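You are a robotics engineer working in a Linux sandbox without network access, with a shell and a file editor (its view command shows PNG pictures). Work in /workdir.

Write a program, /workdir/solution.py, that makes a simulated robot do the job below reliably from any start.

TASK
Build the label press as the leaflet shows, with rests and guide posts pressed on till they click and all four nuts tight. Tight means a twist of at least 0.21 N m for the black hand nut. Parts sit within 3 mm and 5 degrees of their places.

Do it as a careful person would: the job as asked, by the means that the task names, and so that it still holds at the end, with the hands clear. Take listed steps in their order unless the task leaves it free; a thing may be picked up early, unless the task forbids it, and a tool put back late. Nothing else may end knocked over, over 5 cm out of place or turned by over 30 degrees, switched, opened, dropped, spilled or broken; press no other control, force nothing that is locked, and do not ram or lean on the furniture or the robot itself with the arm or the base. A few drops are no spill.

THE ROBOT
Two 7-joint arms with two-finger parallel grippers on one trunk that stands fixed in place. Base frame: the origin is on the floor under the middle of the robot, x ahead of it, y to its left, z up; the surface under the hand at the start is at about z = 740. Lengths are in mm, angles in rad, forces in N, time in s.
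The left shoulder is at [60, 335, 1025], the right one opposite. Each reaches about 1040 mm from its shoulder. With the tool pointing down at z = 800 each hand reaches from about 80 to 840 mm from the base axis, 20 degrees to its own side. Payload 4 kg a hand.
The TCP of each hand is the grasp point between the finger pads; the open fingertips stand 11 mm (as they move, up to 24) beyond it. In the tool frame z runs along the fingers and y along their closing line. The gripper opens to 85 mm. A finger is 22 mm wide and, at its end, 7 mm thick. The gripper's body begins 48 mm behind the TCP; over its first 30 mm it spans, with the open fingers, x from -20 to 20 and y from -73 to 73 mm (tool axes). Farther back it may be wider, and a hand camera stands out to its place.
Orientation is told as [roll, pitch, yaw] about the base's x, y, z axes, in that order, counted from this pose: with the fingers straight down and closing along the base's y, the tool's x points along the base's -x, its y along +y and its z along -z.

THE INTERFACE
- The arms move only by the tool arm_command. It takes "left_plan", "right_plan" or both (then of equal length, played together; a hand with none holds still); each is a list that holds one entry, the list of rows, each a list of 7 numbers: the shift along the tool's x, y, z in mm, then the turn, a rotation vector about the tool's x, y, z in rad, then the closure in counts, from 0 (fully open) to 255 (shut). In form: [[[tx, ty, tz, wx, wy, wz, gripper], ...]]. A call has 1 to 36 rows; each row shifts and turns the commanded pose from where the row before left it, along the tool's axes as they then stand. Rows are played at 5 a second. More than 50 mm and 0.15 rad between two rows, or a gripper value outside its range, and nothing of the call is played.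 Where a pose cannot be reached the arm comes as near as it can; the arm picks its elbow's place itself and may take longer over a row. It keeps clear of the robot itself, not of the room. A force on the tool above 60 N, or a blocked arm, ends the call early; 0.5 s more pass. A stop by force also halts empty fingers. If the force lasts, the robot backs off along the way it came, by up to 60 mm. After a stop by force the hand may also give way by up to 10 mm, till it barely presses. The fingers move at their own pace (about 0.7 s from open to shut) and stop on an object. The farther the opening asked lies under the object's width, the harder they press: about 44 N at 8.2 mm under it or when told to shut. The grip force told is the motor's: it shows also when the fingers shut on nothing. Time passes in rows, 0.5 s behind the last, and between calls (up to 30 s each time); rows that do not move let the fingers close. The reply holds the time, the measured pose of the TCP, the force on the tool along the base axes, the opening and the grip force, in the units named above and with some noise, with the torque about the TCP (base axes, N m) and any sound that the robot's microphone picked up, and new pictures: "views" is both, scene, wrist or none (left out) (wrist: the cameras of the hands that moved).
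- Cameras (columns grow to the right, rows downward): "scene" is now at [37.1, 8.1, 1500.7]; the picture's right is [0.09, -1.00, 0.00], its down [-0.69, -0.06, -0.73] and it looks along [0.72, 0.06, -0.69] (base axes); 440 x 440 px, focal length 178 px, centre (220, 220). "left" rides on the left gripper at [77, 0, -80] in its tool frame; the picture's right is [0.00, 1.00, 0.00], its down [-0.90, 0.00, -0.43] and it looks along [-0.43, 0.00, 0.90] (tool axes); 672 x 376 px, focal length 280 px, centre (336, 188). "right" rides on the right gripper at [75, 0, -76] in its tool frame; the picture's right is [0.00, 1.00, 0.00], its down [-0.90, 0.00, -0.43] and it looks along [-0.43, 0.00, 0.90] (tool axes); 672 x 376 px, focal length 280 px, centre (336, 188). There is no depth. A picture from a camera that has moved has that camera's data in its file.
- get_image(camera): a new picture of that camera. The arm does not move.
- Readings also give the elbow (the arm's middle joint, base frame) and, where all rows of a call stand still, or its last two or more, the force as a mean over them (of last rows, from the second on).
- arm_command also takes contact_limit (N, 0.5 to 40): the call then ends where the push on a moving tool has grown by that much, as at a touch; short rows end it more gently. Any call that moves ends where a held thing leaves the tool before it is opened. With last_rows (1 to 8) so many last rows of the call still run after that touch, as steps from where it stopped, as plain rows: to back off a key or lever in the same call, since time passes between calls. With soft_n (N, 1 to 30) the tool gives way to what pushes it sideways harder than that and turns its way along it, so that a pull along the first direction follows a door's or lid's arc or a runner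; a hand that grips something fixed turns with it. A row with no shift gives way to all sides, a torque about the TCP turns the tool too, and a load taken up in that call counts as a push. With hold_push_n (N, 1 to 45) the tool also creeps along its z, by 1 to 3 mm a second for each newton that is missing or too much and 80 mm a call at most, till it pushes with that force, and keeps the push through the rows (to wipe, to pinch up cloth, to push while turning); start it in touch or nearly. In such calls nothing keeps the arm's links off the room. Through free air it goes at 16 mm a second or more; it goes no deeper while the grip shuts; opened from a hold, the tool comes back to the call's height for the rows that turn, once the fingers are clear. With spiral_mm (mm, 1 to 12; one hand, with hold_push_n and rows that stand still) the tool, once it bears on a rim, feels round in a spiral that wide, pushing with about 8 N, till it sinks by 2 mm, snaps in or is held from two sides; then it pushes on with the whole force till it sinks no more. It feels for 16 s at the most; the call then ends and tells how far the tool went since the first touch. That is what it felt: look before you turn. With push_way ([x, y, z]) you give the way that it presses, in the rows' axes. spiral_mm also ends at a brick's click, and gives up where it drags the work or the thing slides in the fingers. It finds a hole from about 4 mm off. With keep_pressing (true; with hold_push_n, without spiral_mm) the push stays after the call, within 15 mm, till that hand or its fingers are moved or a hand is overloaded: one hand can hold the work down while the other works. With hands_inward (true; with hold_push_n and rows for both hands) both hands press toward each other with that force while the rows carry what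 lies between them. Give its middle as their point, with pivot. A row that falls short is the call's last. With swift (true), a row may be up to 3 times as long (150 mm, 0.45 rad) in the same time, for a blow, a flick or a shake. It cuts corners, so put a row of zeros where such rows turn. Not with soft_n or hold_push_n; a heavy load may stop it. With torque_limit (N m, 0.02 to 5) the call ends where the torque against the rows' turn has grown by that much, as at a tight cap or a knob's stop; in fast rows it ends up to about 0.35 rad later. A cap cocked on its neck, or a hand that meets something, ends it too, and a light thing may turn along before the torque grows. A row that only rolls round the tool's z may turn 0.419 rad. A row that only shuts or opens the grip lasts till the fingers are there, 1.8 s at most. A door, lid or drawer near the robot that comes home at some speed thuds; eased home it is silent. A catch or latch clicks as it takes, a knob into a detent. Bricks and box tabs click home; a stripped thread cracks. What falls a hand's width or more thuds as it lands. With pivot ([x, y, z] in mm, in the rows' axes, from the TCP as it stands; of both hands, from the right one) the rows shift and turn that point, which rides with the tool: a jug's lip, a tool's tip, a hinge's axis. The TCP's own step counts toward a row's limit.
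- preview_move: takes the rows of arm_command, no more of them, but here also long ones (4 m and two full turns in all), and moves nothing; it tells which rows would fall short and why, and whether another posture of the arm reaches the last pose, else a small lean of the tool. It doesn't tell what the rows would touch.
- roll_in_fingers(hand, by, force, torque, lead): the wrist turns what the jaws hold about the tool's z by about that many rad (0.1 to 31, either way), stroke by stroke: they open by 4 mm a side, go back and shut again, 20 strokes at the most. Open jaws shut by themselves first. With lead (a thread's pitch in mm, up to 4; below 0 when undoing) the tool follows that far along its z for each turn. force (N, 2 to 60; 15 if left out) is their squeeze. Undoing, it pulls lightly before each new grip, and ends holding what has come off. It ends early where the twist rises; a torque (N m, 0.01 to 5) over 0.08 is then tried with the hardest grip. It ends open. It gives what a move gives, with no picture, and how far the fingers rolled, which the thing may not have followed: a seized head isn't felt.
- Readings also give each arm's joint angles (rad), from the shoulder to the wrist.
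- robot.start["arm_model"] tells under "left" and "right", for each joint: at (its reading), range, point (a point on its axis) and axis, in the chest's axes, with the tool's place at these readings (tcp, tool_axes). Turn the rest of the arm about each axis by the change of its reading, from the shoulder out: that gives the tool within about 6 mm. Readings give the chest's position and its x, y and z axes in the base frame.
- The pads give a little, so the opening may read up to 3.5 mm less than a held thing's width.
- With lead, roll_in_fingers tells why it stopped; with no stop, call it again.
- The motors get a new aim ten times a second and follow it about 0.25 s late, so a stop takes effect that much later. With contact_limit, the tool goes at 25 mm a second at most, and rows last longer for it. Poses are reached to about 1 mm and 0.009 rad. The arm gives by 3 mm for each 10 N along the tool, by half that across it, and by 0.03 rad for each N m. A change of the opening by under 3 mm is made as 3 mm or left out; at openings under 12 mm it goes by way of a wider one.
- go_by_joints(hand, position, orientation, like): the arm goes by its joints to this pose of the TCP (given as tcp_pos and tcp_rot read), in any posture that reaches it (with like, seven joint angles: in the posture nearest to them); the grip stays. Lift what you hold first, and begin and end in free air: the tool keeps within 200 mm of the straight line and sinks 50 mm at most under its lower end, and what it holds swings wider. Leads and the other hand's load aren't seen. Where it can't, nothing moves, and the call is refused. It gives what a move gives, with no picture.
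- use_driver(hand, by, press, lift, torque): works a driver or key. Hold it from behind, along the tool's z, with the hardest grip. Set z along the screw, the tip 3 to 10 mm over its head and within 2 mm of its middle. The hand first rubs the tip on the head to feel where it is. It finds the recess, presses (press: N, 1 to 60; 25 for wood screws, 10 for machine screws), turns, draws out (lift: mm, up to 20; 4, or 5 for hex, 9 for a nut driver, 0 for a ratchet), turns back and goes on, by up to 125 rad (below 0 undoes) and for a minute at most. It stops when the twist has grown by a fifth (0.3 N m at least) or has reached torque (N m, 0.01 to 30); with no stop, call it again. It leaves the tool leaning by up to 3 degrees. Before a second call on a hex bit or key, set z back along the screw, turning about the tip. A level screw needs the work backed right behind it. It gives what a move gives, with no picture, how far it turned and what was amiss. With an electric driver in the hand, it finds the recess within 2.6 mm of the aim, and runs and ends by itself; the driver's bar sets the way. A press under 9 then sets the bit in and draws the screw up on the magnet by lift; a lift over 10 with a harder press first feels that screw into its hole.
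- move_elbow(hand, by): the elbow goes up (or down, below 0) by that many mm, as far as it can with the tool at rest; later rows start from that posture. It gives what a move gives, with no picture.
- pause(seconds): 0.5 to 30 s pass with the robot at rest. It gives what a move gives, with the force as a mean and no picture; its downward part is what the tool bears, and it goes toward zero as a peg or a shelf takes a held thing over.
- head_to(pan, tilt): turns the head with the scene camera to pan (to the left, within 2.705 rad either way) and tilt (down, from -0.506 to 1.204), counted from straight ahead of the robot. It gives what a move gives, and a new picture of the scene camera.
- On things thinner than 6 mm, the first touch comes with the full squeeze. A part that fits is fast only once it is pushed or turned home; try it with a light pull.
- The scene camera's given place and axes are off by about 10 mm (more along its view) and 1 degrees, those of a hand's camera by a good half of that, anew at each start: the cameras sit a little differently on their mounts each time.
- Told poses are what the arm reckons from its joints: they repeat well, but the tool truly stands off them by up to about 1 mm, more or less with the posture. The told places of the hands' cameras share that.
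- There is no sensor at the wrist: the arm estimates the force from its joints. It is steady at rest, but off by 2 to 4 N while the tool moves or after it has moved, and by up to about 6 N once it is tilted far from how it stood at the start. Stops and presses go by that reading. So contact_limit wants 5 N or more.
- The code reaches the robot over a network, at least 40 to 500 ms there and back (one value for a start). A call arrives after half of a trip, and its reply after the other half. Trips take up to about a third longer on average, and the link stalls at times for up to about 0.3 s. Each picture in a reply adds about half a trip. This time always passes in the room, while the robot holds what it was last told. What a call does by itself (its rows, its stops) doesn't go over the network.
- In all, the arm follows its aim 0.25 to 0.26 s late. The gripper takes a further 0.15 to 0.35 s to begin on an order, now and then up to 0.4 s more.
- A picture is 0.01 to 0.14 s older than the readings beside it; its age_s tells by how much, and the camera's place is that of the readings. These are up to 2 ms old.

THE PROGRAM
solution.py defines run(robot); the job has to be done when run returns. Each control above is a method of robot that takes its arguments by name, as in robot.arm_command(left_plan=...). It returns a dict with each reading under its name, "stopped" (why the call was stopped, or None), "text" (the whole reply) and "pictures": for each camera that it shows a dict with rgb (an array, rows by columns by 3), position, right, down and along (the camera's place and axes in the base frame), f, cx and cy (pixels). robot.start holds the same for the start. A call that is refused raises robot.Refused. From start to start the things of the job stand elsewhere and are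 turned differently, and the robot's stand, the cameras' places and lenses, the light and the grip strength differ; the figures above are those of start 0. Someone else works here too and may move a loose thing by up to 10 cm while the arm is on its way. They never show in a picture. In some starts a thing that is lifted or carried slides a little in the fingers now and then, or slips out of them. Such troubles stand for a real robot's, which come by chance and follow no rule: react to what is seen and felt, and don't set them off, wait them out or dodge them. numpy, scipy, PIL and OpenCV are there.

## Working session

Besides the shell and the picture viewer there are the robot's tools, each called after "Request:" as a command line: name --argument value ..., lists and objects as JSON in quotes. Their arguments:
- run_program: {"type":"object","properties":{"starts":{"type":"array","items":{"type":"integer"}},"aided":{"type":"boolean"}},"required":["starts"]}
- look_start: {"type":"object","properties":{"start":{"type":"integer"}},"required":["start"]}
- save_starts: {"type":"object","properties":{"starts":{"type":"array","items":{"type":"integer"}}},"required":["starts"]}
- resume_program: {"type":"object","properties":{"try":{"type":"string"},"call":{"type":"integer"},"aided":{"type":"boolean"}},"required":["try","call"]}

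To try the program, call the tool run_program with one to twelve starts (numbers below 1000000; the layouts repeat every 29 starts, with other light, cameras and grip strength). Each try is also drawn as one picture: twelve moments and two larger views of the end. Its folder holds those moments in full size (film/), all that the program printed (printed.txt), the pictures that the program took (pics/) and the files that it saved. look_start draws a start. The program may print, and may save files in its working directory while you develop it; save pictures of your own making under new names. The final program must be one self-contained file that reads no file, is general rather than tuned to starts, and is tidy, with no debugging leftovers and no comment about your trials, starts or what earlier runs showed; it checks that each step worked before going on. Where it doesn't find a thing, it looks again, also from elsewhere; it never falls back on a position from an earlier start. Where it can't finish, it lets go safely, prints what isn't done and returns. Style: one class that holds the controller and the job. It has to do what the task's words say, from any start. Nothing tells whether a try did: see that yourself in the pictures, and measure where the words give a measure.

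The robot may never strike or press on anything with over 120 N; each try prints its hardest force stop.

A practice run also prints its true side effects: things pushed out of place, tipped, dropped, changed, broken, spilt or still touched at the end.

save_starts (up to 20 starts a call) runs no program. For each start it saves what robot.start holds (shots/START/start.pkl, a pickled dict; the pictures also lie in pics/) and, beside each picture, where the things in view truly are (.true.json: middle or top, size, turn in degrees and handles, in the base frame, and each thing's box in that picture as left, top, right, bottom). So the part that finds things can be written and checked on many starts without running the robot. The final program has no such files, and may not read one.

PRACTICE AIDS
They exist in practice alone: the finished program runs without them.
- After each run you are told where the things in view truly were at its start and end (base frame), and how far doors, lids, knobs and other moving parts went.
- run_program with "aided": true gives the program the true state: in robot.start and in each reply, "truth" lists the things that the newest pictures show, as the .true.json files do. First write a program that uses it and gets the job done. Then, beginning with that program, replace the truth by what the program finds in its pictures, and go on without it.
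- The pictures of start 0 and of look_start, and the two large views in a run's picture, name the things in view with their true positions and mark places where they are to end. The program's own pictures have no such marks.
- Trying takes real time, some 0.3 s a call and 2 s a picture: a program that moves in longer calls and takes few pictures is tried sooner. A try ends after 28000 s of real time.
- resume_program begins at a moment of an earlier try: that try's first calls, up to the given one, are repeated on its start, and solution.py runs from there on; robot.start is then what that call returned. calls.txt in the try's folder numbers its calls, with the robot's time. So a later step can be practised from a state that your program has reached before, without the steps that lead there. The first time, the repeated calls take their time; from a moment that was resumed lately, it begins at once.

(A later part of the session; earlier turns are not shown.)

```bash
cd /workdir && ls && cat build.sh && cat src/a_geom.py src/b_shapes.py src/c_parts.py
```

```text
build.sh
cal0L.npy
dev.py
devwrap.py
e1.py
e2.py
e3.py
fix0.pkl
geo.py
lib0.py
lib1.py
m1.py
m2.py
m3.py
m4.py
m5.py
m6.py
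mk.sh
mont.py
pics
runs
shots
solution.py
src
start0
t1.py
tab.py
v
#!/bin/bash
cd /workdir; cat src/a_geom.py src/b_shapes.py src/c_parts.py src/d_fit.py src/e_find.py src/f_arm.py src/g_ctl.py $(ls src/h_*.py 2>/dev/null) "$@" > solution.py; python3 -c "import ast;ast.parse(open('/workdir/solution.py').read())"
from types import SimpleNamespace

import cv2
import numpy as np
from scipy.spatial.transform import Rotation

rad = np.radians


# ---------------------------------------------------------------- poses (4 x 4, mm)

def pose(position=(0, 0, 0), turn=(0, 0, 0)):
    """A pose from a position and a rotation vector or matrix."""
    result = np.eye(4)
    turn = np.asarray(turn, float)
    result[:3, :3] = turn if turn.ndim == 2 else cv2.Rodrigues(turn)[0]
    result[:3, 3] = position
    return result


def flat(x, y, z, yaw=0.0):
    return pose((x, y, z), (0, 0, yaw))


def inverse(frame):
    return pose(-frame[:3, :3].T @ frame[:3, 3], frame[:3, :3].T)


def carry(frame, points):
    return np.asarray(points, float) @ frame[:3, :3].T + frame[:3, 3]


def shifted(frame, by):
    return pose(frame[:3, 3] + by, frame[:3, :3])


def turn_of(frame):
    return Rotation.from_matrix(frame[:3, :3]).as_rotvec()


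def yaw_of(frame):
    return np.arctan2(frame[1, 0] - frame[0, 1], frame[0, 0] + frame[1, 1])


def tilt_of(frame):
    return np.arccos(np.clip(frame[2, 2], -1, 1))


def wrap(angle, period=2 * np.pi):
    return (angle + period / 2) % period - period / 2


def norm(vector):
    return np.linalg.norm(vector, axis=-1)


def tool_pose(position, heading, lean):
    """The fingers lean from straight down toward the heading; the camera is on top."""
    return flat(*position, heading) @ pose(turn=(0, -lean, 0)) @ pose(turn=(np.pi, 0, 0))


# ---------------------------------------------------------------- shapes
# An edge sample is a row [x, y, z, tangent (3), painted, weight]. Boxes are
# (x0, x1, y0, y1, z0, z1) and upright rods (x, y, radius, z0, z1).

def line(a, b, weight=1.0, painted=False, step=3.0):
    a, b = np.array(a, float), np.array(b, float)
    count = max(2, int(norm(b - a) / step + 0.37))
    points = a + np.outer((np.arange(count) + 0.5) / count, b - a)
    return np.c_[points, np.tile([*(b - a) / norm(b - a), painted, weight], (count, 1))]


def circle(x, y, z, radius, weight=1.0, painted=False, count=24):
    angle = np.arange(count) * 2 * np.pi / count
    c, s, one = np.cos(angle), np.sin(angle), np.ones(count)
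    return np.c_[x + radius * c, y + radius * s, z * one, -s, c, 0 * one,
                 painted * one, weight * one]


def rectangle(x0, x1, y0, y1, z, **style):
    corners = [(x0, y0, z), (x1, y0, z), (x1, y1, z), (x0, y1, z)]
    return np.vstack([line(corners[i - 1], corners[i], **style) for i in range(4)])


def uprights(x0, x1, y0, y1, z0, z1, **style):
    return np.vstack([line((x, y, z0), (x, y, z1), **style) for x in (x0, x1) for y in (y0, y1)])


def shape(edges=(), boxes=(), rods=(), outlined=(), **facts):
    """Edges to look for, solids that hide things, and rods whose outline shows."""
    return SimpleNamespace(edges=np.vstack([np.zeros((0, 8)), *edges]),
                           boxes=np.array(boxes, float).reshape(-1, 6),
                           rods=np.array(rods, float).reshape(-1, 5),
                           outlined=outlined, **facts)


def edges_from(form, eye):
    """The edge samples of a shape, with the outlines of its rods as seen from eye."""
    found = [form.edges]
    for x, y, radius, z0, z1 in form.outlined:
        away = max(np.hypot(eye[0] - x, eye[1] - y), radius + 1e-3)
        for side in (-1, 1):
            angle = np.arctan2(eye[1] - y, eye[0] - x) + side * np.arccos(radius / away)
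            at = (x + radius * np.cos(angle), y + radius * np.sin(angle))
            found.append(line((*at, z0), (*at, z1), step=2.0))
    return np.vstack(found)


def hidden(form, points, eye, slack=0.25):
    """Which points (in the shape's frame) the shape's solids hide from the eye."""
    way = eye - points
    way = np.where(np.abs(way) < 1e-6, 1e-6, way)[:, None]
    points = points[:, None]
    result = np.zeros(len(points), bool)
    if len(form.boxes):
        a = (form.boxes[:, ::2] + slack - points) / way
        b = (form.boxes[:, 1::2] - slack - points) / way
        enter, leave = np.minimum(a, b).max(2), np.maximum(a, b).min(2)
        result |= (np.maximum(enter, 0) < np.minimum(leave, 1)).any(1)
    if len(form.rods):
        offset = points[..., :2] - form.rods[:, :2]
        a = (way[..., :2] ** 2).sum(2)
        b = (offset * way[..., :2]).sum(2)
        root = np.sqrt(np.maximum(b * b - a * ((offset ** 2).sum(2)
                                               - (form.rods[:, 2] - slack) ** 2), 0))
        low = (form.rods[:, 3] + slack - points[..., 2]) / way[..., 2]
        high = (form.rods[:, 4] - slack - points[..., 2]) / way[..., 2]
        enter = np.maximum((-b - root) / a, np.minimum(low, high))
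        leave = np.minimum((-b + root) / a, np.maximum(low, high))
        result |= (np.maximum(enter, 0) < np.minimum(leave, 1)).any(1)
    return result


def fingertip(opening):
    """How far the fingertips stand beyond the TCP."""
    return 11.0 + np.sqrt(57.15 ** 2 - (opening / 2 - 4.9) ** 2) - 43.05


def gripper_shape(opening):
    tip, half = fingertip(opening), opening / 2
    boxes = [(-38, 38, -40, 40, -140, -50)]
    for x, inner, outer, z0, z1 in ((11, half, half + 7, tip - 38, tip),
                                    (8, half + 7, half + 14, tip - 38, tip - 14),
                                    (15, half, half + 21, tip - 50, tip - 32),
                                    (20, 0.5 * half, half + 33, -85, tip - 40)):
        boxes += [(-x, x, inner, outer, z0, z1), (-x, x, -outer, -inner, z0, z1)]
    return shape(boxes=boxes)


def surface_of(form, step=3.0):
    """Points all over a shape's solids."""
    if not hasattr(form, "surface"):
        points = []
        for box in form.boxes:
            ticks = [np.linspace(a, b, int((b - a) / step) + 2) for a, b in box.reshape(3, 2)]
            grid = np.stack(np.meshgrid(*ticks), -1).reshape(-1, 3)
            points.append(grid[((grid == box[::2]) | (grid == box[1::2])).any(1)])
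        for x, y, radius, z0, z1 in form.rods:
            rings = [(z, radius) for z in np.linspace(z0, z1, int((z1 - z0) / step) + 2)]
            rings += [(z, r) for z in (z0, z1) for r in np.arange(1, radius, step)]
            points += [circle(x, y, z, r, count=int(2 * r) + 4)[:, :3] for z, r in rings]
        form.surface = np.vstack(points)
    return form.surface


def distance_to(form, frame, points):
    """The least distance from the points to a shape's solids; below zero inside them."""
    points = carry(inverse(frame), points)[:, None]
    boxes, rods = form.boxes, form.rods
    beyond_box = np.maximum(boxes[:, ::2] - points, points - boxes[:, 1::2])
    beyond_rod = np.dstack([norm(points[..., :2] - rods[:, :2]) - rods[:, 2],
                            np.maximum(rods[:, 3] - points[..., 2], points[..., 2] - rods[:, 4])])
    return min((norm(np.maximum(beyond, 0)) + np.minimum(beyond.max(2), 0)).min(initial=1e3)
               for beyond in (beyond_box, beyond_rod))


# ---------------------------------------------------------------- the press and its parts
# Each part's frame: x toward the back of the press, y to the left, z up from its underside.
# The board's frame lies in its top face. A grip is (x, y, z of the fingers' lowest corner,
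# heading, width); "period" is the turn about z after which a part is the same again.

TABLE = 740.0
BOARD_TOP = TABLE + 25.5
TABLE_AREA = (505.0, 1000.0, -650.0, 650.0)
QUARTER = np.pi / 2
ROUND = rad(15)


def board_shape():
    edges = [rectangle(-119.6, 119.6, -134.6, 134.6, 0, step=6),
             rectangle(-60.5, 0.5, -52.5, 52.5, 0, painted=True),
             rectangle(53, 63, -80, 80, 14, weight=0.5)]
    rods = []
    for side in (-1, 1):
        edges += [circle(-95, side * 60, 0, 11.3, painted=True),
                  circle(-70, side * 105.5, 0, 11.3, painted=True)]
        for x, y, radius, height in ((-30, 35, 4, 6.5), (-95, 60, 4, 6.5), (-70, 105.5, 5, 14),
                                     (64, 112, 4, 31.5), (106, 112, 4, 45.5)):
            rods.append((x, side * y, radius, 0, height))
            edges.append(circle(x, side * y, height, radius - 0.5, weight=0.3, count=12))
    boxes = [(-120, 120, -135, 135, TABLE - BOARD_TOP, 0), (53, 63, -80, 80, 0, 14)]
    return shape(edges, boxes, rods, name="press board", colour="brown", count=1,
                 face=0.0, period=2 * np.pi)


def slab_shape(x, y, height, holes, groove=None, **facts):
    """A block with two through holes; groove is the level of the face that has one."""
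    edges = [uprights(-x, x, -y, y, 0, height, weight=0.4)]
    for z in (0, height):
        spans = ((-x, -5.2), (5.2, x)) if z == groove else ((-x, x),)
        edges += [rectangle(*span, -y, y, z, step=2.5) for span in spans]
        edges += [circle(*hole, z, 4.5) for hole in holes]
    return shape(edges, [(-x, x, -y, y, 0, height)], face=height, period=np.pi, **facts)


def round_shape(radius, height, circles=(), **facts):
    edges = [circle(0, 0, z, r, count=32) for z, r in ((0, radius), (height, radius), *circles)]
    rods = [(0, 0, radius, 0, height)]
    return shape(edges, rods=rods + [(0, 0, r, height, z) for z, r in circles if z > height],
                 outlined=rods, face=height, period=ROUND, **facts)


def bar_shape():
    edges = [rectangle(-21, 21, -100, 100, 10)]
    boxes, rods = [(-21, 21, -100, 100, 0, 10), (8, 16, -124, 124, 1, 9)], []
    for side in (-1, 1):
        edges += [circle(-5, side * 55, 36, 3.4, count=16)]
        edges += [line((x, side * 103, 5), (x, side * 122, 5), weight=0.5) for x in (8, 16)]
        rods.append((-5, side * 55, 4, 10, 36))
    grips = [(-6.5, side * 55, 12, heading, 8) for side in (-1, 1) for heading in (0, np.pi)]
    return shape(edges, boxes, rods, name="hinge bar", colour="steel", count=1, face=10.0,
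                 period=2 * np.pi, grips=grips)


def screen_shape():
    edges = [rectangle(-93, 58.5, -95, 95, 17, step=5), rectangle(-73.3, 38.7, -75, 75, 17, step=5),
             rectangle(43, 92.6, -74.7, 74.7, 17.8, step=5)]
    edges += [circle(78.6, side * 55, 17.8, 4.5) for side in (-1, 1)]
    boxes = [(-93, -73.3, -95, 95, 0, 17), (38.7, 58.5, -95, 95, 0, 17), (-93, 58.5, 75, 95, 0, 17),
             (-93, 58.5, -95, -75, 0, 17), (43, 92.6, -75, 75, 15, 17.8)]
    grips = [(-5 * way, side * 85, 3.5, heading, 20)
             for side in (-1, 1) for way, heading in ((1, 0), (-1, np.pi))]
    return shape(edges, boxes, name="printing screen", colour="wood", count=1, face=17.0,
                 period=2 * np.pi, grips=grips)


BOARD = board_shape()
BAR = bar_shape()
SCREEN = screen_shape()
PLATEN = slab_shape(28, 50, 9, [(0, -35), (0, 35)], name="white platen", colour="white", count=1,
                    grips=[(0, -4, 1.8, QUARTER, 56)])
STRIP = slab_shape(9.5, 74.8, 9.3, [(0, -55), (0, 55)], name="brass strip", colour="yellow", count=1,
                   grips=[(0, -4, 1.8, QUARTER, 19)])
BLOCK = slab_shape(33, 11, 20, [(-21, 0), (21, 0)], groove=20, name="blue bearing block",
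                   colour="blue", count=2, grips=[(-6, 0, 2.5, 0, 22), (0, -6, 2.5, QUARTER, 66)])
TOP = slab_shape(33, 11, 14, [(-21, 0), (21, 0)], groove=0, name="yellow bearing top",
                 colour="yellow", count=2, grips=[(15, 0, 2, 0, 22), (0, -5, 2, QUARTER, 66)])
REST = round_shape(9, 10.5, name="red rubber rest", colour="red", count=2,
                   grips=[(-1.5, 0, 2, 0, 18)])
POST = round_shape(9.5, 25, [(30, 4.5)], name="white guide post", colour="white", count=2,
                   grips=[(-4, 0, 5, 0, 19)])
NUT = round_shape(14.8, 15, [(15, 7.5), (15, 4.3)], name="black hand nut", colour="black", count=4,
                  grips=[(-11, 0, 3, 0, 29.5)])
PARTS = (SCREEN, BAR, PLATEN, STRIP, BLOCK, TOP, NUT, POST, REST)
```

```bash
cd /workdir && cat src/d_fit.py src/e_find.py
```

```text
# ---------------------------------------------------------------- fitting shapes to pictures
# A view has image, camera (pose: right, down, along), f, centre, tool and opening.

def project(view, points, camera=None):
    local = carry(inverse(view.camera if camera is None else camera), points)
    return view.centre + view.f * local[..., :2] / np.maximum(local[..., 2:], 1.0)


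def on_level(view, pixels, z):
    """Where the rays through the pixels meet the level z."""
    pixels = (np.asarray(pixels, float) - view.centre) / view.f
    rays = np.concatenate([pixels, np.ones_like(pixels[..., :1])], -1) @ view.camera[:3, :3].T
    eye = view.camera[:3, 3]
    return eye + rays * (z - eye[2]) / np.minimum(rays[..., 2:], -1e-3)


def pick_up(image, pixels):
    """The image at (rows, columns, 2) sub-pixel places."""
    pixels = pixels.astype(np.float32)
    return cv2.remap(image, pixels[..., 0], pixels[..., 1], cv2.INTER_LINEAR,
                     borderMode=cv2.BORDER_REPLICATE)


def in_sight(view, points, others=(), border=4):
    """Which points are in the picture and behind neither the hand nor the others."""
    pixels, eye = project(view, points), view.camera[:3, 3]
    seen = ((pixels > border) & (pixels < np.array(view.image.shape[1::-1]) - border - 1)).all(1)
    for form, frame in [(gripper_shape(view.opening), view.tool), *others]:
        back = inverse(frame)
        seen[seen] = ~hidden(form, carry(back, points[seen]), carry(back, eye), slack=-1.2)
    return seen


def visible_edges(view, form, frame, others=()):
    """The samples that should show, their pixels, and the picture's normals there."""
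    eye = carry(inverse(frame), view.camera[:3, 3])
    edges = edges_from(form, eye)
    index = np.flatnonzero(~hidden(form, edges[:, :3], eye))
    index = index[in_sight(view, carry(frame, edges[index, :3]), others)]
    edges = edges[index]
    pixels = project(view, carry(frame, edges[:, :3]))
    along = project(view, carry(frame, edges[:, :3] + 0.1 * edges[:, 3:6])) - pixels
    normals = along[:, ::-1] * (1, -1) / np.maximum(norm(along), 1e-9)[:, None]
    return edges, pixels, normals, index


def edge_strength(view, edges, pixels, normals, reach):
    """How much the picture looks like each edge, at half-pixel offsets along its normal."""
    count = int(2 * reach)
    offsets = np.arange(-count - 5, count + 6) / 2
    places = pixels[:, None] + offsets[:, None] * normals[:, None]
    beside = normals[:, None, ::-1] * (1, -1)
    profile = sum(pick_up(view.image, places + k * beside) for k in (-1, 0, 1)) / 3
    step = norm(profile[:, 6:-4] - profile[:, 4:-6] + profile[:, 7:-3] - profile[:, 3:-7]) / 2
    red = profile[..., 0]
    ridge = (red[:, 4:-6] + red[:, 5:-5] + red[:, 6:-4]) / 3 - (red[:, :-10] + red[:, 10:]) / 2
    return offsets[5:-5], np.where(edges[:, 6:7] > 0, np.maximum(ridge, 0), step)


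def match_edges(view, form, frame, others, reach):
    """For each sample that should show, the nearby place in the picture where it does."""
    edges, pixels, normals, index = visible_edges(view, form, frame, others)
    match = SimpleNamespace(points=edges[:, :3], normals=normals, targets=pixels, index=index,
                            expected=edges[:, 7], weights=edges[:, 7], offsets=np.zeros(0))
    if len(edges):
        offsets, strength = edge_strength(view, edges, pixels, normals, reach + 0.5)
        before, here, after = strength[:, :-2], strength[:, 1:-1], strength[:, 2:]
        peaks = (here >= before) & (here > after) & (here > view.grain)
        worth = peaks * np.sqrt(here) * np.exp(-0.5 * (offsets[1:-1] / reach) ** 2)
        best = np.arange(len(edges)), worth.argmax(1)
        bend = np.minimum(before[best] - 2 * here[best] + after[best], -1e-6)
        match.offsets = offsets[1:-1][best[1]] + np.clip(
            0.25 * (before[best] - after[best]) / bend, -0.25, 0.25)
        match.targets = pixels + match.offsets[:, None] * normals
        match.weights = edges[:, 7] * peaks[best] * np.minimum(here[best] / (4 * view.grain), 1)
    return match


def misfit(view, match, frame, camera=None):
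    return ((project(view, carry(frame, match.points), camera) - match.targets)
            * match.normals).sum(1)


def solve(residuals, weights, start, spread, scale):
    """Robust least squares; each unknown is expected within its spread of zero."""
    x, prior = np.array(start, float), 1 / np.square(spread)
    now = residuals(x)
    nudge = np.minimum(spread, 1.0) * 1e-3
    slope = np.stack([(residuals(x + step) - now) / step.sum() for step in np.diag(nudge)], 1)
    change = np.zeros(len(x))
    for _ in range(5):
        trust = weights / (1 + ((now + slope @ change) / scale) ** 2) ** 2
        change = -np.linalg.solve(slope.T * trust @ slope + np.diag(prior),
                                  slope.T * trust @ now + prior * x)
    return x + change


def fit(views, form, frame, spread, others=(), reaches=(4, 3, 2, 1.5), about=np.eye(4)):
    """Moves a shape onto its edges in the views. It shifts and turns in the frame
    `about`, by about `spread` (3 lengths, 3 angles; 0 for none).
    Gives the pose, the share of its edges that were found, and how many should show."""
    spread = np.array(spread, float)
    free, back = spread > 0, inverse(about) @ frame

    def moved(x):
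        full = np.zeros(6)
        full[free] = x
        return about @ pose(full[:3], full[3:]) @ back

    x = np.zeros(free.sum())
    for reach in reaches:
        matches = [match_edges(view, form, moved(x), others, reach) for view in views]
        weights = np.concatenate([m.weights for m in matches])

        def residuals(y):
            at = moved(y)
            return np.concatenate([misfit(v, m, at) for v, m in zip(views, matches)])

        x = solve(residuals, weights, x, spread[free], max(0.8, reach / 2))
    expected = np.concatenate([m.expected for m in matches])
    found = expected @ ((weights > 0) & (np.abs(residuals(x)) < 1.0))
    return moved(x), found / max(expected.sum(), 1e-6), expected.sum()


def search(view, form, frames, reach, others=()):
    """Coarse start for a fit: the best of the frames, each shifted level by up to reach mm."""
    if view.tensor is None:
        dx, dy = (cv2.Sobel(view.image, cv2.CV_32F, *way) / 4 for way in ((1, 0), (0, 1)))
        tensor = np.dstack([(dx * dx).sum(2), (dx * dy).sum(2), (dy * dy).sum(2)])
        tensor /= (tensor[..., :1] + tensor[..., 2:]) + (4 * view.grain) ** 2
        view.tensor = cv2.GaussianBlur(tensor, (0, 0), 1.0)
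    best, best_score = frames[0], -np.inf
    for frame in frames:
        edges, pixels, normals, _ = visible_edges(view, form, frame, others)
        if len(edges) < 6:
            continue
        few = slice(None, None, 1 + len(edges) // 150)
        points, weights, (nx, ny) = carry(frame, edges[few, :3]), edges[few, 7], normals[few].T
        step = 1.6 * norm(points.mean(0) - view.camera[:3, 3]) / view.f
        ticks = np.arange(-int(reach / step), int(reach / step) + 1) * step
        shifts = np.array([(x, y, 0) for x in ticks for y in ticks])
        xx, xy, yy = np.moveaxis(pick_up(view.tensor, project(view, points + shifts[:, None])), 2, 0)
        across = xx * nx * nx + 2 * xy * nx * ny + yy * ny * ny
        scores = (1.5 * across - 0.5 * (xx + yy)) @ weights / (weights.sum() + 10)
        if scores.max() > best_score:
            best, best_score = shifted(frame, shifts[scores.argmax()]), scores.max()
    return best


def solve_mount(views, matches, board):
    """The camera's offset from its told pose, and the board's pose, that suit all views."""
    def unpack(x):
        return pose(x[:3], x[3:6]), board @ flat(*x[6:])

    def residuals(x):
        offset, frame = unpack(x)
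        return np.concatenate([misfit(view, match, frame, view.told @ offset)
                               for view, match in zip(views, matches)])

    x, weights = np.zeros(10), np.concatenate([match.weights for match in matches])
    spread = np.array([5, 5, 10, 0.01, 0.01, 0.01, 30, 30, 2, 0.1]) / 4
    for scale in (100, 20, 5, 1.5, 1.5):
        x = solve(residuals, weights, x, spread, scale)
    return (*unpack(x), np.median(np.abs(residuals(x))))


# ---------------------------------------------------------------- finding parts by colour

def colour_masks(view):
    """One mask for each colour of part, with the light's cast and level taken from the table."""
    if view.masks is None:
        r, g, b = np.moveaxis(view.image + 1, 2, 0)
        table = (r < 0.92 * g) & (r > 0.62 * g) & (b < 0.95 * g) & (b > 0.62 * g) & (g > 60)
        level = np.median(view.image[table], 0) if table.mean() > 0.01 else (120, 152, 117)
        r, g, b = 0.79 * r / level[0], g / level[1], 0.77 * b / level[2]
        grey = (np.abs(r / g - 1.02) < 0.13) & (np.abs(b / g - 0.98) < 0.16)
        yellow = (r > 0.95 * g) & (r < 1.7 * g) & (b < 0.62 * g) & (b < 0.5 * r) & (g > 0.25)
        masks = {
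            "table": table,
            "brown": (r > 1.12 * g) & (r < 1.7 * g) & (b > 0.7 * g) & (g < 0.9) & (g > 0.15),
            "wood": (r > 1.1 * g) & (r < 1.6 * g) & (b < 0.8 * g) & (b > 0.35 * g) & (g > 0.45),
            "steel": grey & (g > 0.45),
            "white": grey & (g > 0.8),
            "yellow": yellow,
            "blue": (b > 1.25 * g) & (b > 1.6 * r),
            "red": (r > 1.9 * g) & (r > 0.45),
            "black": (grey & (g < 0.75)) | ((np.maximum(r, g) < 0.25) & (r < 1.2 * g)),
        }
        view.masks = {name: mask.astype(np.float32) for name, mask in masks.items()}
    return view.masks


def shadow(form, frame, points):
    """Which of the (n, 2) places lie under a shape that has this pose."""
    back = inverse(frame)
    below = np.c_[points, np.full(len(points), frame[2, 3] - 200)]
    return hidden(form, carry(back, below), carry(back, frame[:3, 3] + (0, 0, 1e6)), slack=0)


def radius_of(form):
    return norm(form.edges[:, :2]).max()


def colour_peaks(view, form, stance, face, others):
    """Poses at which a shape's footprint covers its colour, seen on the level face.
    The stance is the shape's pose over the origin; it is tried in all turns about z."""
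    size = norm(form.edges[:, :3]).max()
    cell = max(1.5, size / 30)
    x0, x1, y0, y1 = TABLE_AREA
    grid = np.stack(np.meshgrid(np.arange(x0 - 50, x1, cell), np.arange(y0, y1, cell), [face],
                                indexing="ij"), -1)[:, :, 0]
    pixels = project(view, grid)
    inside = ((pixels > 0) & (pixels < view.image.shape[1::-1])).all(2)
    if not inside.any():
        return []
    window = np.ix_(inside.any(1), inside.any(0))
    grid, pixels, inside = grid[window], pixels[window], inside[window]
    colour = pick_up(colour_masks(view)[form.colour], pixels) * inside
    coloured = colour > 0
    colour[coloured] *= in_sight(view, grid[coloured], others)
    ticks = np.arange(-int(size / cell) - 3, int(size / cell) + 4) * cell
    around = np.stack(np.meshgrid(ticks, ticks, indexing="ij"), -1).reshape(-1, 2)
    period = form.period if tilt_of(stance) % np.pi < 0.01 else 2 * np.pi
    yaws = np.arange(0, period - 0.01, ROUND if size < 40 else rad(6))
    scores = []
    for yaw in yaws:
        core = shadow(form, flat(0, 0, 0, yaw) @ stance, around).astype(np.float32)
        core = core.reshape(len(ticks), -1)
        rim = cv2.dilate(core, np.ones((7, 7))) - core
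        scores.append(cv2.filter2D(colour, -1, core / core.sum() - 0.6 * rim / rim.sum(),
                                   borderType=cv2.BORDER_CONSTANT))
    score, best = np.max(scores, 0), np.argmax(scores, 0)
    peaks = []
    while len(peaks) < form.count + 3 and score.max() > 0.3:
        at = np.unravel_index(score.argmax(), score.shape)
        peaks.append(flat(*grid[at][:2], 0, yaws[best[at]]) @ stance)
        score[norm(grid - grid[at]) < max(12, 0.3 * size)] = 0
    return peaks


def colour_share(view, form, frame, others=()):
    """How much of what should show of a shape has the shape's colour."""
    points = surface_of(form)
    points = points[~hidden(form, points, carry(inverse(frame), view.camera[:3, 3]))]
    points = carry(frame, points)
    points = points[in_sight(view, points, others)]
    if not len(points):
        return 0.0
    return pick_up(colour_masks(view)[form.colour], project(view, points)[None]).mean()


def refit(view, form, frame, reach, others=()):
    """A part that lies flat, looked for within reach mm of the frame."""
    about = pose(frame[:3, 3])
    upright_round = form.period == ROUND and tilt_of(frame) % np.pi < 0.1
    step = 0 if upright_round else 1.5 / radius_of(form)
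    turns = np.arange(-3, 4) * step if step else [0]
    frame = search(view, form, [about @ flat(0, 0, 0, a) @ inverse(about) @ frame for a in turns],
                   reach, others)
    return fit([view], form, frame, (3, 3, 0.2, 0, 0, step), others, about=pose(frame[:3, 3]))


def detect(view, form, others=(), stance=None):
    """All parts of a kind that the view shows: (merit, pose), best first."""
    if stance is None:
        stance = pose((0, 0, BOARD_TOP if form is BOARD else TABLE))
    face = stance[2, 3] + form.face
    found = []
    for peak in colour_peaks(view, form, stance, face, others):
        turns = (0, np.pi) if form.period > np.pi else (0,)
        frame, share, count = max((refit(view, form, peak @ flat(0, 0, 0, turn), 7, others)
                                   for turn in turns), key=lambda result: result[1])
        colour = colour_share(view, form, frame, others)
        if share > 0.7 and count > 0.3 * form.edges[:, 7].sum() and colour > 0.35:
            found.append((share * share * count, frame))
    return sorted(found, key=lambda item: -item[0])
```

```bash
cd /workdir && cat src/f_arm.py src/g_ctl.py devwrap.py t1.py dev.py m6.py m3.py
```

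```text
# ---------------------------------------------------------------- the arms' reach

SIDE = {"left": 1, "right": -1}
WRIST = 309.5
REACH = 718.0
LEAN = rad(25)


def heading_of(tool):
    return np.arctan2(tool[0, 1], -tool[1, 1])


def stretch(hand, tool):
    """How far the wrist stands from the shoulder; infinite beyond the last joint's range."""
    arm = carry(tool, (0, 0, -WRIST)) - (60, 335 * SIDE[hand], 1025)
    twisted = abs(heading_of(tool) - np.arctan2(arm[1], arm[0])) > rad(150)
    return np.inf if twisted else norm(arm)


def between(start, goal, share):
    """A tool pose on the way from start to goal; the heading never passes the back."""
    a, b = heading_of(start), heading_of(goal)
    first, last = flat(0, 0, 0, -a) @ start, flat(0, 0, 0, -b) @ goal
    turn = flat(0, 0, 0, a + share * (b - a)) @ first @ pose(turn=share * turn_of(inverse(first) @ last))
    return pose(start[:3, 3] + share * (goal[:3, 3] - start[:3, 3]), turn[:3, :3])


def way(start, goal, step):
    """Tool poses, one for each row, at most step mm apart; long ways begin and end slowly."""
    turn = sum(norm(turn_of(inverse(between(start, goal, s)) @ between(start, goal, s + 0.25)))
               for s in (0, 0.25, 0.5, 0.75))
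    count = max(1, int(np.ceil(max(norm(goal[:3, 3] - start[:3, 3]) / step, turn / 0.13))))
    sizes = np.ones(count) if step < 10 else np.array([0.4, *np.ones(count), 0.3])
    return [between(start, goal, share) for share in np.cumsum(sizes) / sizes.sum()]


def closure_for(opening):
    return float(np.clip(np.interp(opening, (0, 18.4, 35.2, 52.4, 68.3, 85),
                                   (255, 200, 150, 100, 50, 0)), 0, 255))


def camera_pose(picture):
    axes = np.array([picture["right"], picture["down"], picture["along"]]).T
    return pose(picture["position"], Rotation.from_matrix(axes).as_matrix())


class PressBuilder:
    """Drives the two arms and builds the press."""

    def __init__(self, robot):
        self.robot = robot
        self.reading = robot.start
        self.aim = {hand: self.tool(hand) for hand in SIDE}
        self.closure = {hand: 0.0 for hand in SIDE}
        self.mount = {hand: inverse(self.tool(hand)) @ camera_pose(robot.start["pictures"][hand])
                      for hand in SIDE}
        self.offset = {hand: np.eye(4) for hand in SIDE}
        self.board = None
        self.loose = []
        self.fitted = []

    # ------------------------------------------------------------ moving

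    def tool(self, hand):
        turn = Rotation.from_euler("xyz", self.reading[hand + "_tcp_rot"]).as_matrix()
        return pose(self.reading[hand + "_tcp_pos"], turn @ np.diag([-1.0, 1.0, -1.0]))

    def opening(self, hand):
        return self.reading[hand + "_opening"]

    def call(self, control, **arguments):
        """Works a control; gives why it stopped early, or None."""
        self.reading = getattr(self.robot, control)(**arguments)
        return self.reading["stopped"]

    def play(self, ways, **options):
        """Takes each hand through its tool poses, one a row; gives why it stopped, or None."""
        count = max(len(poses) for poses in ways.values())
        for first in range(0, count, 36):
            plans = {}
            for hand, poses in ways.items():
                rows = []
                for index in range(first, min(first + 36, count)):
                    goal = poses[min(index, len(poses) - 1)]
                    step = inverse(self.aim[hand]) @ goal
                    rows.append([*map(float, step[:3, 3]), *map(float, turn_of(step)),
                                 self.closure[hand]])
                    self.aim[hand] = goal
                plans[hand + "_plan"] = [rows]
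            stopped = self.call("arm_command", **plans, **options)
            for hand in ways:
                if stopped or norm((self.tool(hand) - self.aim[hand])[:3, 3]) > 15:
                    self.aim[hand] = self.tool(hand)
            if stopped:
                return stopped
        return None

    def move(self, hand, *goals, step=42.0, **options):
        poses = [self.aim[hand]]
        for goal in goals:
            poses += way(poses[-1], goal, step)
        return self.play({hand: poses[1:] + poses[-1:]}, **options)

    def set_jaws(self, hand, opening):
        self.closure[hand] = closure_for(opening)
        self.play({hand: [self.aim[hand]]})

    def home(self, hand):
        return tool_pose((560, 400 * SIDE[hand], 950), 0, LEAN)

    # ------------------------------------------------------------ looking

    def look(self, hand):
        picture = self.robot.get_image(camera=hand)["pictures"][hand]
        told = camera_pose(picture)
        return SimpleNamespace(
            image=cv2.GaussianBlur(picture["rgb"].astype(np.float32), (0, 0), 0.6),
            f=picture["f"], centre=np.array([picture["cx"], picture["cy"]]) - 0.5, grain=4.0,
            told=told, camera=told @ self.offset[hand], tool=told @ inverse(self.mount[hand]),
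            opening=self.opening(hand), tensor=None, masks=None)

    def viewpoint(self, hand, target, distance, heading=0.0, lean=LEAN):
        """A tool pose whose camera looks at the target, or from as near to there as it can."""
        tool = tool_pose((0, 0, 0), heading, lean)
        tool = shifted(tool, target - carry(tool @ self.mount[hand], (0, 0, distance)))
        toward = np.array([60, 335 * SIDE[hand], 0]) - tool[:3, 3] * (1, 1, 0)
        for back in range(0, 400, 5):
            nearer = shifted(tool, back * toward / norm(toward))
            if stretch(hand, nearer) < REACH - 10:
                break
        return nearer

    def get_ready(self):
        """Turns the hands so that their cameras ride on top and look straight down."""
        for hand, side in SIDE.items():
            goal = self.home(hand)
            angles = Rotation.from_matrix(goal[:3, :3] @ np.diag([-1.0, 1.0, -1.0])).as_euler("xyz")
            self.call("go_by_joints", hand=hand, position=goal[:3, 3].tolist(),
                      orientation=angles.tolist(), like=[0, 0.4, 0, 1.8, 0, 0.5, 0])
            self.aim[hand] = self.tool(hand)


# ================= development wrapper
import pickle as _pk, time as _time, os as _os
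np.set_printoptions(precision=2,suppress=True,linewidth=200)
class Dev(PressBuilder):
    nview=0; ncall=0; verbose=True
    def call(self,control,**k):
        s=super().call(control,**k); r=self.reading; self.ncall+=1
        hands=[h for h in SIDE if h+'_plan' in k or k.get('hand')==h]
        extra=[l for l in r['text'].split('\n') if not l.startswith(('left_','right_','chest','head','time_s','left joints','right joints'))]
        if self.verbose:
            for h in hands:
                T=self.tool(h); n=len(k[h+'_plan'][0]) if h+'_plan' in k else control
                print(f"  #{self.ncall} {r['time_s']} {h[0]} {n} {np.round(T[:3,3],1)} hd {np.degrees(heading_of(T)):.0f} err {np.round((T-self.aim[h])[:3,3],1)} F {r[h+'_force']} T {r[h+'_torque']} op {r[h+'_opening']}/{r[h+'_gripper_force']} el {r[h+'_joint angles'][3]:.2f}",' '.join(extra)[:400])
        return s
    def look(self,hand):
        v=super().look(hand); self.ncall+=1; self.nview+=1; v.n=self.nview; v.hand=hand; v.call=self.ncall
        _pk.dump(dict({k:x for k,x in vars(v).items() if k not in('image','tensor','masks')},board=self.board,world=[(p.form.name,p.frame) for p in self.loose],fitted=[(p.form.name,p.place) for p in self.fitted]),open(f'view_{self.nview}.pkl','wb'))
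        if self.verbose: print(f"  #{self.ncall} view {self.nview} {hand}")
        return v
def run(robot):
    b=Dev(robot); b.get_ready()
    for h in SIDE: print(b.reading[h+'_joint angles'])
    for h,s in SIDE.items():
        for x,y in ((620,360),(810,330)):
            b.move(h,b.viewpoint(h,(x,s*y,TABLE),290)); b.look(h)
        for (x,y),dist,hd,lean in (((770,0),290,-15,25),((740,0),200,-70,25),((770,0),220,20,45),((730,30),190,-30,8),((770,0),170,-20,30),((600,40),250,-20,25)):
            b.move(h,b.viewpoint(h,(x,s*y,BOARD_TOP),dist,rad(hd*s),rad(lean))); b.look(h)
        b.move(h,b.home(h))
import pickle,os
for f in ['a_geom','b_shapes','c_parts','d_fit','e_find']:
    if os.path.exists(f'/workdir/src/{f}.py'): exec(compile(open(f'/workdir/src/{f}.py').read(),f,'exec'))
np.set_printoptions(precision=2,suppress=True,linewidth=170)
R0=np.diag([-1.,1.,-1.])
def campose(pic):
    R=np.array([pic['right'],pic['down'],pic['along']]).T; u,_,vt=np.linalg.svd(R); return pose(pic['position'],u@vt)
def toolpose(last,hand): return pose(last[hand+'_tcp_pos'],Rotation.from_euler('xyz',last[hand+'_tcp_rot']).as_matrix()@R0)
def mount(hand,start=0):
    st=pickle.load(open(f'/workdir/shots/{start}/start.pkl','rb')); return inverse(toolpose(st,hand))@campose(st['pictures'][hand])
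def mkview(pic,last,hand,fix=np.eye(4)):
    R=np.array([pic['right'],pic['down'],pic['along']]).T; u,_,vt=np.linalg.svd(R)
    told=pose(pic['position'],u@vt)
    tool=toolpose(last,hand) if hand+'_tcp_pos' in last else told@inverse(mount(hand))
    return SimpleNamespace(rgb=pic['rgb'],image=cv2.GaussianBlur(pic['rgb'].astype(np.float32),(0,0),0.6),told=told,camera=told@fix,f=pic['f'],centre=np.array([pic['cx'],pic['cy']])-0.5,tool=tool,opening=last.get(hand+'_opening',85),grain=4.0,hand=hand,tensor=None,masks=None)
def lv(d,n,hand,fix=np.eye(4)):
    p=pickle.load(open(f'/workdir/runs/{d}/pic_{n}.pkl','rb')); return mkview(p['pic'],p['last'],hand,fix)
def draw(view,items,sc=2,others=(),crop=None,grip=False):
    im=cv2.resize(np.ascontiguousarray(view.rgb[...,::-1]),None,fx=sc,fy=sc,interpolation=cv2.INTER_CUBIC)
    allp=[]
    for form,frame in items:
        m=match_edges(view,form,frame,others,1.5)
        if not len(m.points): continue
        px=project(view,carry(frame,m.points)); allp.append(px)
        for p,w,o in zip(px,m.weights,m.offsets):
            cv2.circle(im,tuple(((p+0.5)*sc*16-8).astype(int)),16,(255,0,255) if w>0 and abs(o)<1 else (0,0,255),-1,cv2.LINE_AA,4)
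    if grip:
        for b in gripper_shape(view.opening).boxes[1:]:
            e=np.vstack([rectangle(*b[:4],b[4],step=1),rectangle(*b[:4],b[5],step=1),uprights(*b,step=1)])
            for p in project(view,carry(view.tool,e[:,:3])):
                if abs(p).max()<2000: cv2.circle(im,tuple(((p+0.5)*sc).astype(int)),0,(0,255,255),-1)
    if crop and allp:
        p=np.vstack(allp)*sc; c=(p.min(0)+p.max(0))/2; r=max(p.max(0)-p.min(0))/2+15
        M=np.array([[crop/2/r,0,crop/2-c[0]*crop/2/r],[0,crop/2/r,crop/2-c[1]*crop/2/r]])
        im=cv2.warpAffine(im,M,(crop,crop),flags=cv2.INTER_LINEAR)
    elif crop: im=np.zeros((crop,crop,3),np.uint8)
    return im
def sheet(ims,cols,name='/workdir/v/a.png'):
    ims=list(ims)
    while len(ims)%cols: ims.append(ims[0]*0)
    cv2.imwrite(name,np.vstack([np.hstack(ims[i:i+cols]) for i in range(0,len(ims),cols)]))
_line=line
def frozen(build):
    """keeps the sample counts of the first build"""
    counts=[]
    def run(D):
        global line
        i=[0]
        def ln(a,b,weight=1.0,painted=False,step=3.0):
            if i[0]>=len(counts): counts.append(len(_line(a,b,weight,painted,step)))
            n=counts[i[0]]; i[0]+=1
            return _line(a,b,weight,painted,norm(np.array(b,float)-a)/n)
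        line=ln
        try: return build(D)
        finally: line=_line
    return run
from dev import *
import time
C=pickle.load(open('fix0.pkl','rb'))
for r,n,h in [('004_start0',8,'left'),('004_start0',12,'left'),('004_start0',13,'left'),('004_start0',14,'right'),('004_start0',16,'right'),('005_start0',9,'left'),('005_start0',11,'left'),('005_start0',12,'left'),('005_start0',16,'right'),('005_start0',18,'right'),('005_start0',13,'right')]:
    v=lv(r,n,h,C[h]); t=time.time(); out=[]
    for form in (BOARD,)+PARTS:
        for m,F in detect(v,form):
            _,q,c=fit([v],form,F,(1,1,0,0,0,0),reaches=(1.5,))
            out.append(f"{form.name.split()[-1]} {F[0,3]:.0f},{F[1,3]:.0f},{np.degrees(yaw_of(F)):.0f} q{q:.2f} c{colour_share(v,form,F):.2f}")
    print(r,n,round(time.time()-t,1),' | '.join(out))
from dev import *
import time
VV={'left':[lv('004_start0',n,'left') for n in range(8,14)]+[lv('005_start0',n,'left') for n in (5,6,7,8,9)]+[lv('006_start0',n,'left') for n in (1,5,6,7)],
'right':[lv('004_start0',n,'right') for n in range(14,18)]+[lv('005_start0',n,'right') for n in (13,14,15)]}
VV['left'][11].opening=68.3; VV['left'][12].opening=0
out={}
for h,V in VV.items():
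    B=flat(798,-9,BOARD_TOP,rad(3)); fx=np.eye(4); M=[]
    for i,v in enumerate(V):
        t=time.time()
        v.camera=v.told@fx
        F=search(v,BOARD,[shifted(B,(0,0,z))@flat(0,0,0,a) for z in range(-20,21,5) for a in (-.02,0,.02)],20)
        F,q,n=fit([v],BOARD,F,(5,5,5,.02,.02,.02),about=F,reaches=(5,4,3,2,1.5))
        M.append(match_edges(v,BOARD,F,(),1.5))
        fx,B2,r=solve_mount(V[:i+1],M,flat(798,-9,BOARD_TOP,rad(3))); B=B2
        print(h,round(q,2),round(n),fx[:3,3],np.degrees(turn_of(fx)),B[:3,3],round(np.degrees(yaw_of(B)),2),round(r,2),round(time.time()-t,2))
    out[h]=fx; out['B'+h]=B
    print('true mount',(mount(h)@fx)[:3,3],np.degrees(turn_of(mount(h)@fx)))
    for v in V: v.camera=v.told@fx
pickle.dump(out,open('fix0.pkl','wb'))
sheet([draw(VV[h][i],[(BOARD,out['B'+h])],1.5,grip=True) for h,i in (('left',7),('left',12),('left',11),('right',5))],2)
```

```bash
cd /workdir && cat mont.py; ls runs/007_start0 runs/007_start0/pics | head -80; ls start0/pics pics
```

```text
import sys,cv2,numpy as np,pickle
def load(d,n): return pickle.load(open(f'{d}/pic_{n}.pkl','rb'))['pic']
if __name__=='__main__':
    d=sys.argv[1]; sc=float(sys.argv[2]); cols=int(sys.argv[3])
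    ims=[]
    for n in sys.argv[4:]:
        im=np.ascontiguousarray(load(d,n)['rgb'][...,::-1]); im=cv2.resize(im,None,fx=sc,fy=sc,interpolation=cv2.INTER_CUBIC if sc>1 else cv2.INTER_AREA)
        cv2.putText(im,n,(5,15),0,0.5,(0,255,255),1); ims.append(im)
    while len(ims)%cols: ims.append(ims[0]*0)
    cv2.imwrite('v/a.png',np.vstack([np.hstack(ims[i:i+cols]) for i in range(0,len(ims),cols)]))
runs/007_start0:
calls.txt
film
film.png
pics
printed.txt
solution.py
view_1.pkl
view_10.pkl
view_11.pkl
view_12.pkl
view_13.pkl
view_14.pkl
view_15.pkl
view_16.pkl
view_2.pkl
view_3.pkl
view_4.pkl
view_5.pkl
view_6.pkl
view_7.pkl
view_8.pkl
view_9.pkl

runs/007_start0/pics:
000_left.json
000_left.png
000_right.json
000_right.png
000_scene.json
000_scene.png
006_left.json
006_left.png
008_left.json
008_left.png
011_left.json
011_left.png
013_left.json
013_left.png
016_left.json
016_left.png
018_left.json
018_left.png
021_left.json
021_left.png
023_left.json
023_left.png
027_right.json
027_right.png
029_right.json
029_right.png
032_right.json
032_right.png
034_right.json
034_right.png
037_right.json
037_right.png
039_right.json
039_right.png
042_right.json
042_right.png
044_right.json
044_right.png
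pics:

start0/pics:
000_left.json
000_left.png
000_right.json
000_right.png
000_scene.json
000_scene.png
```

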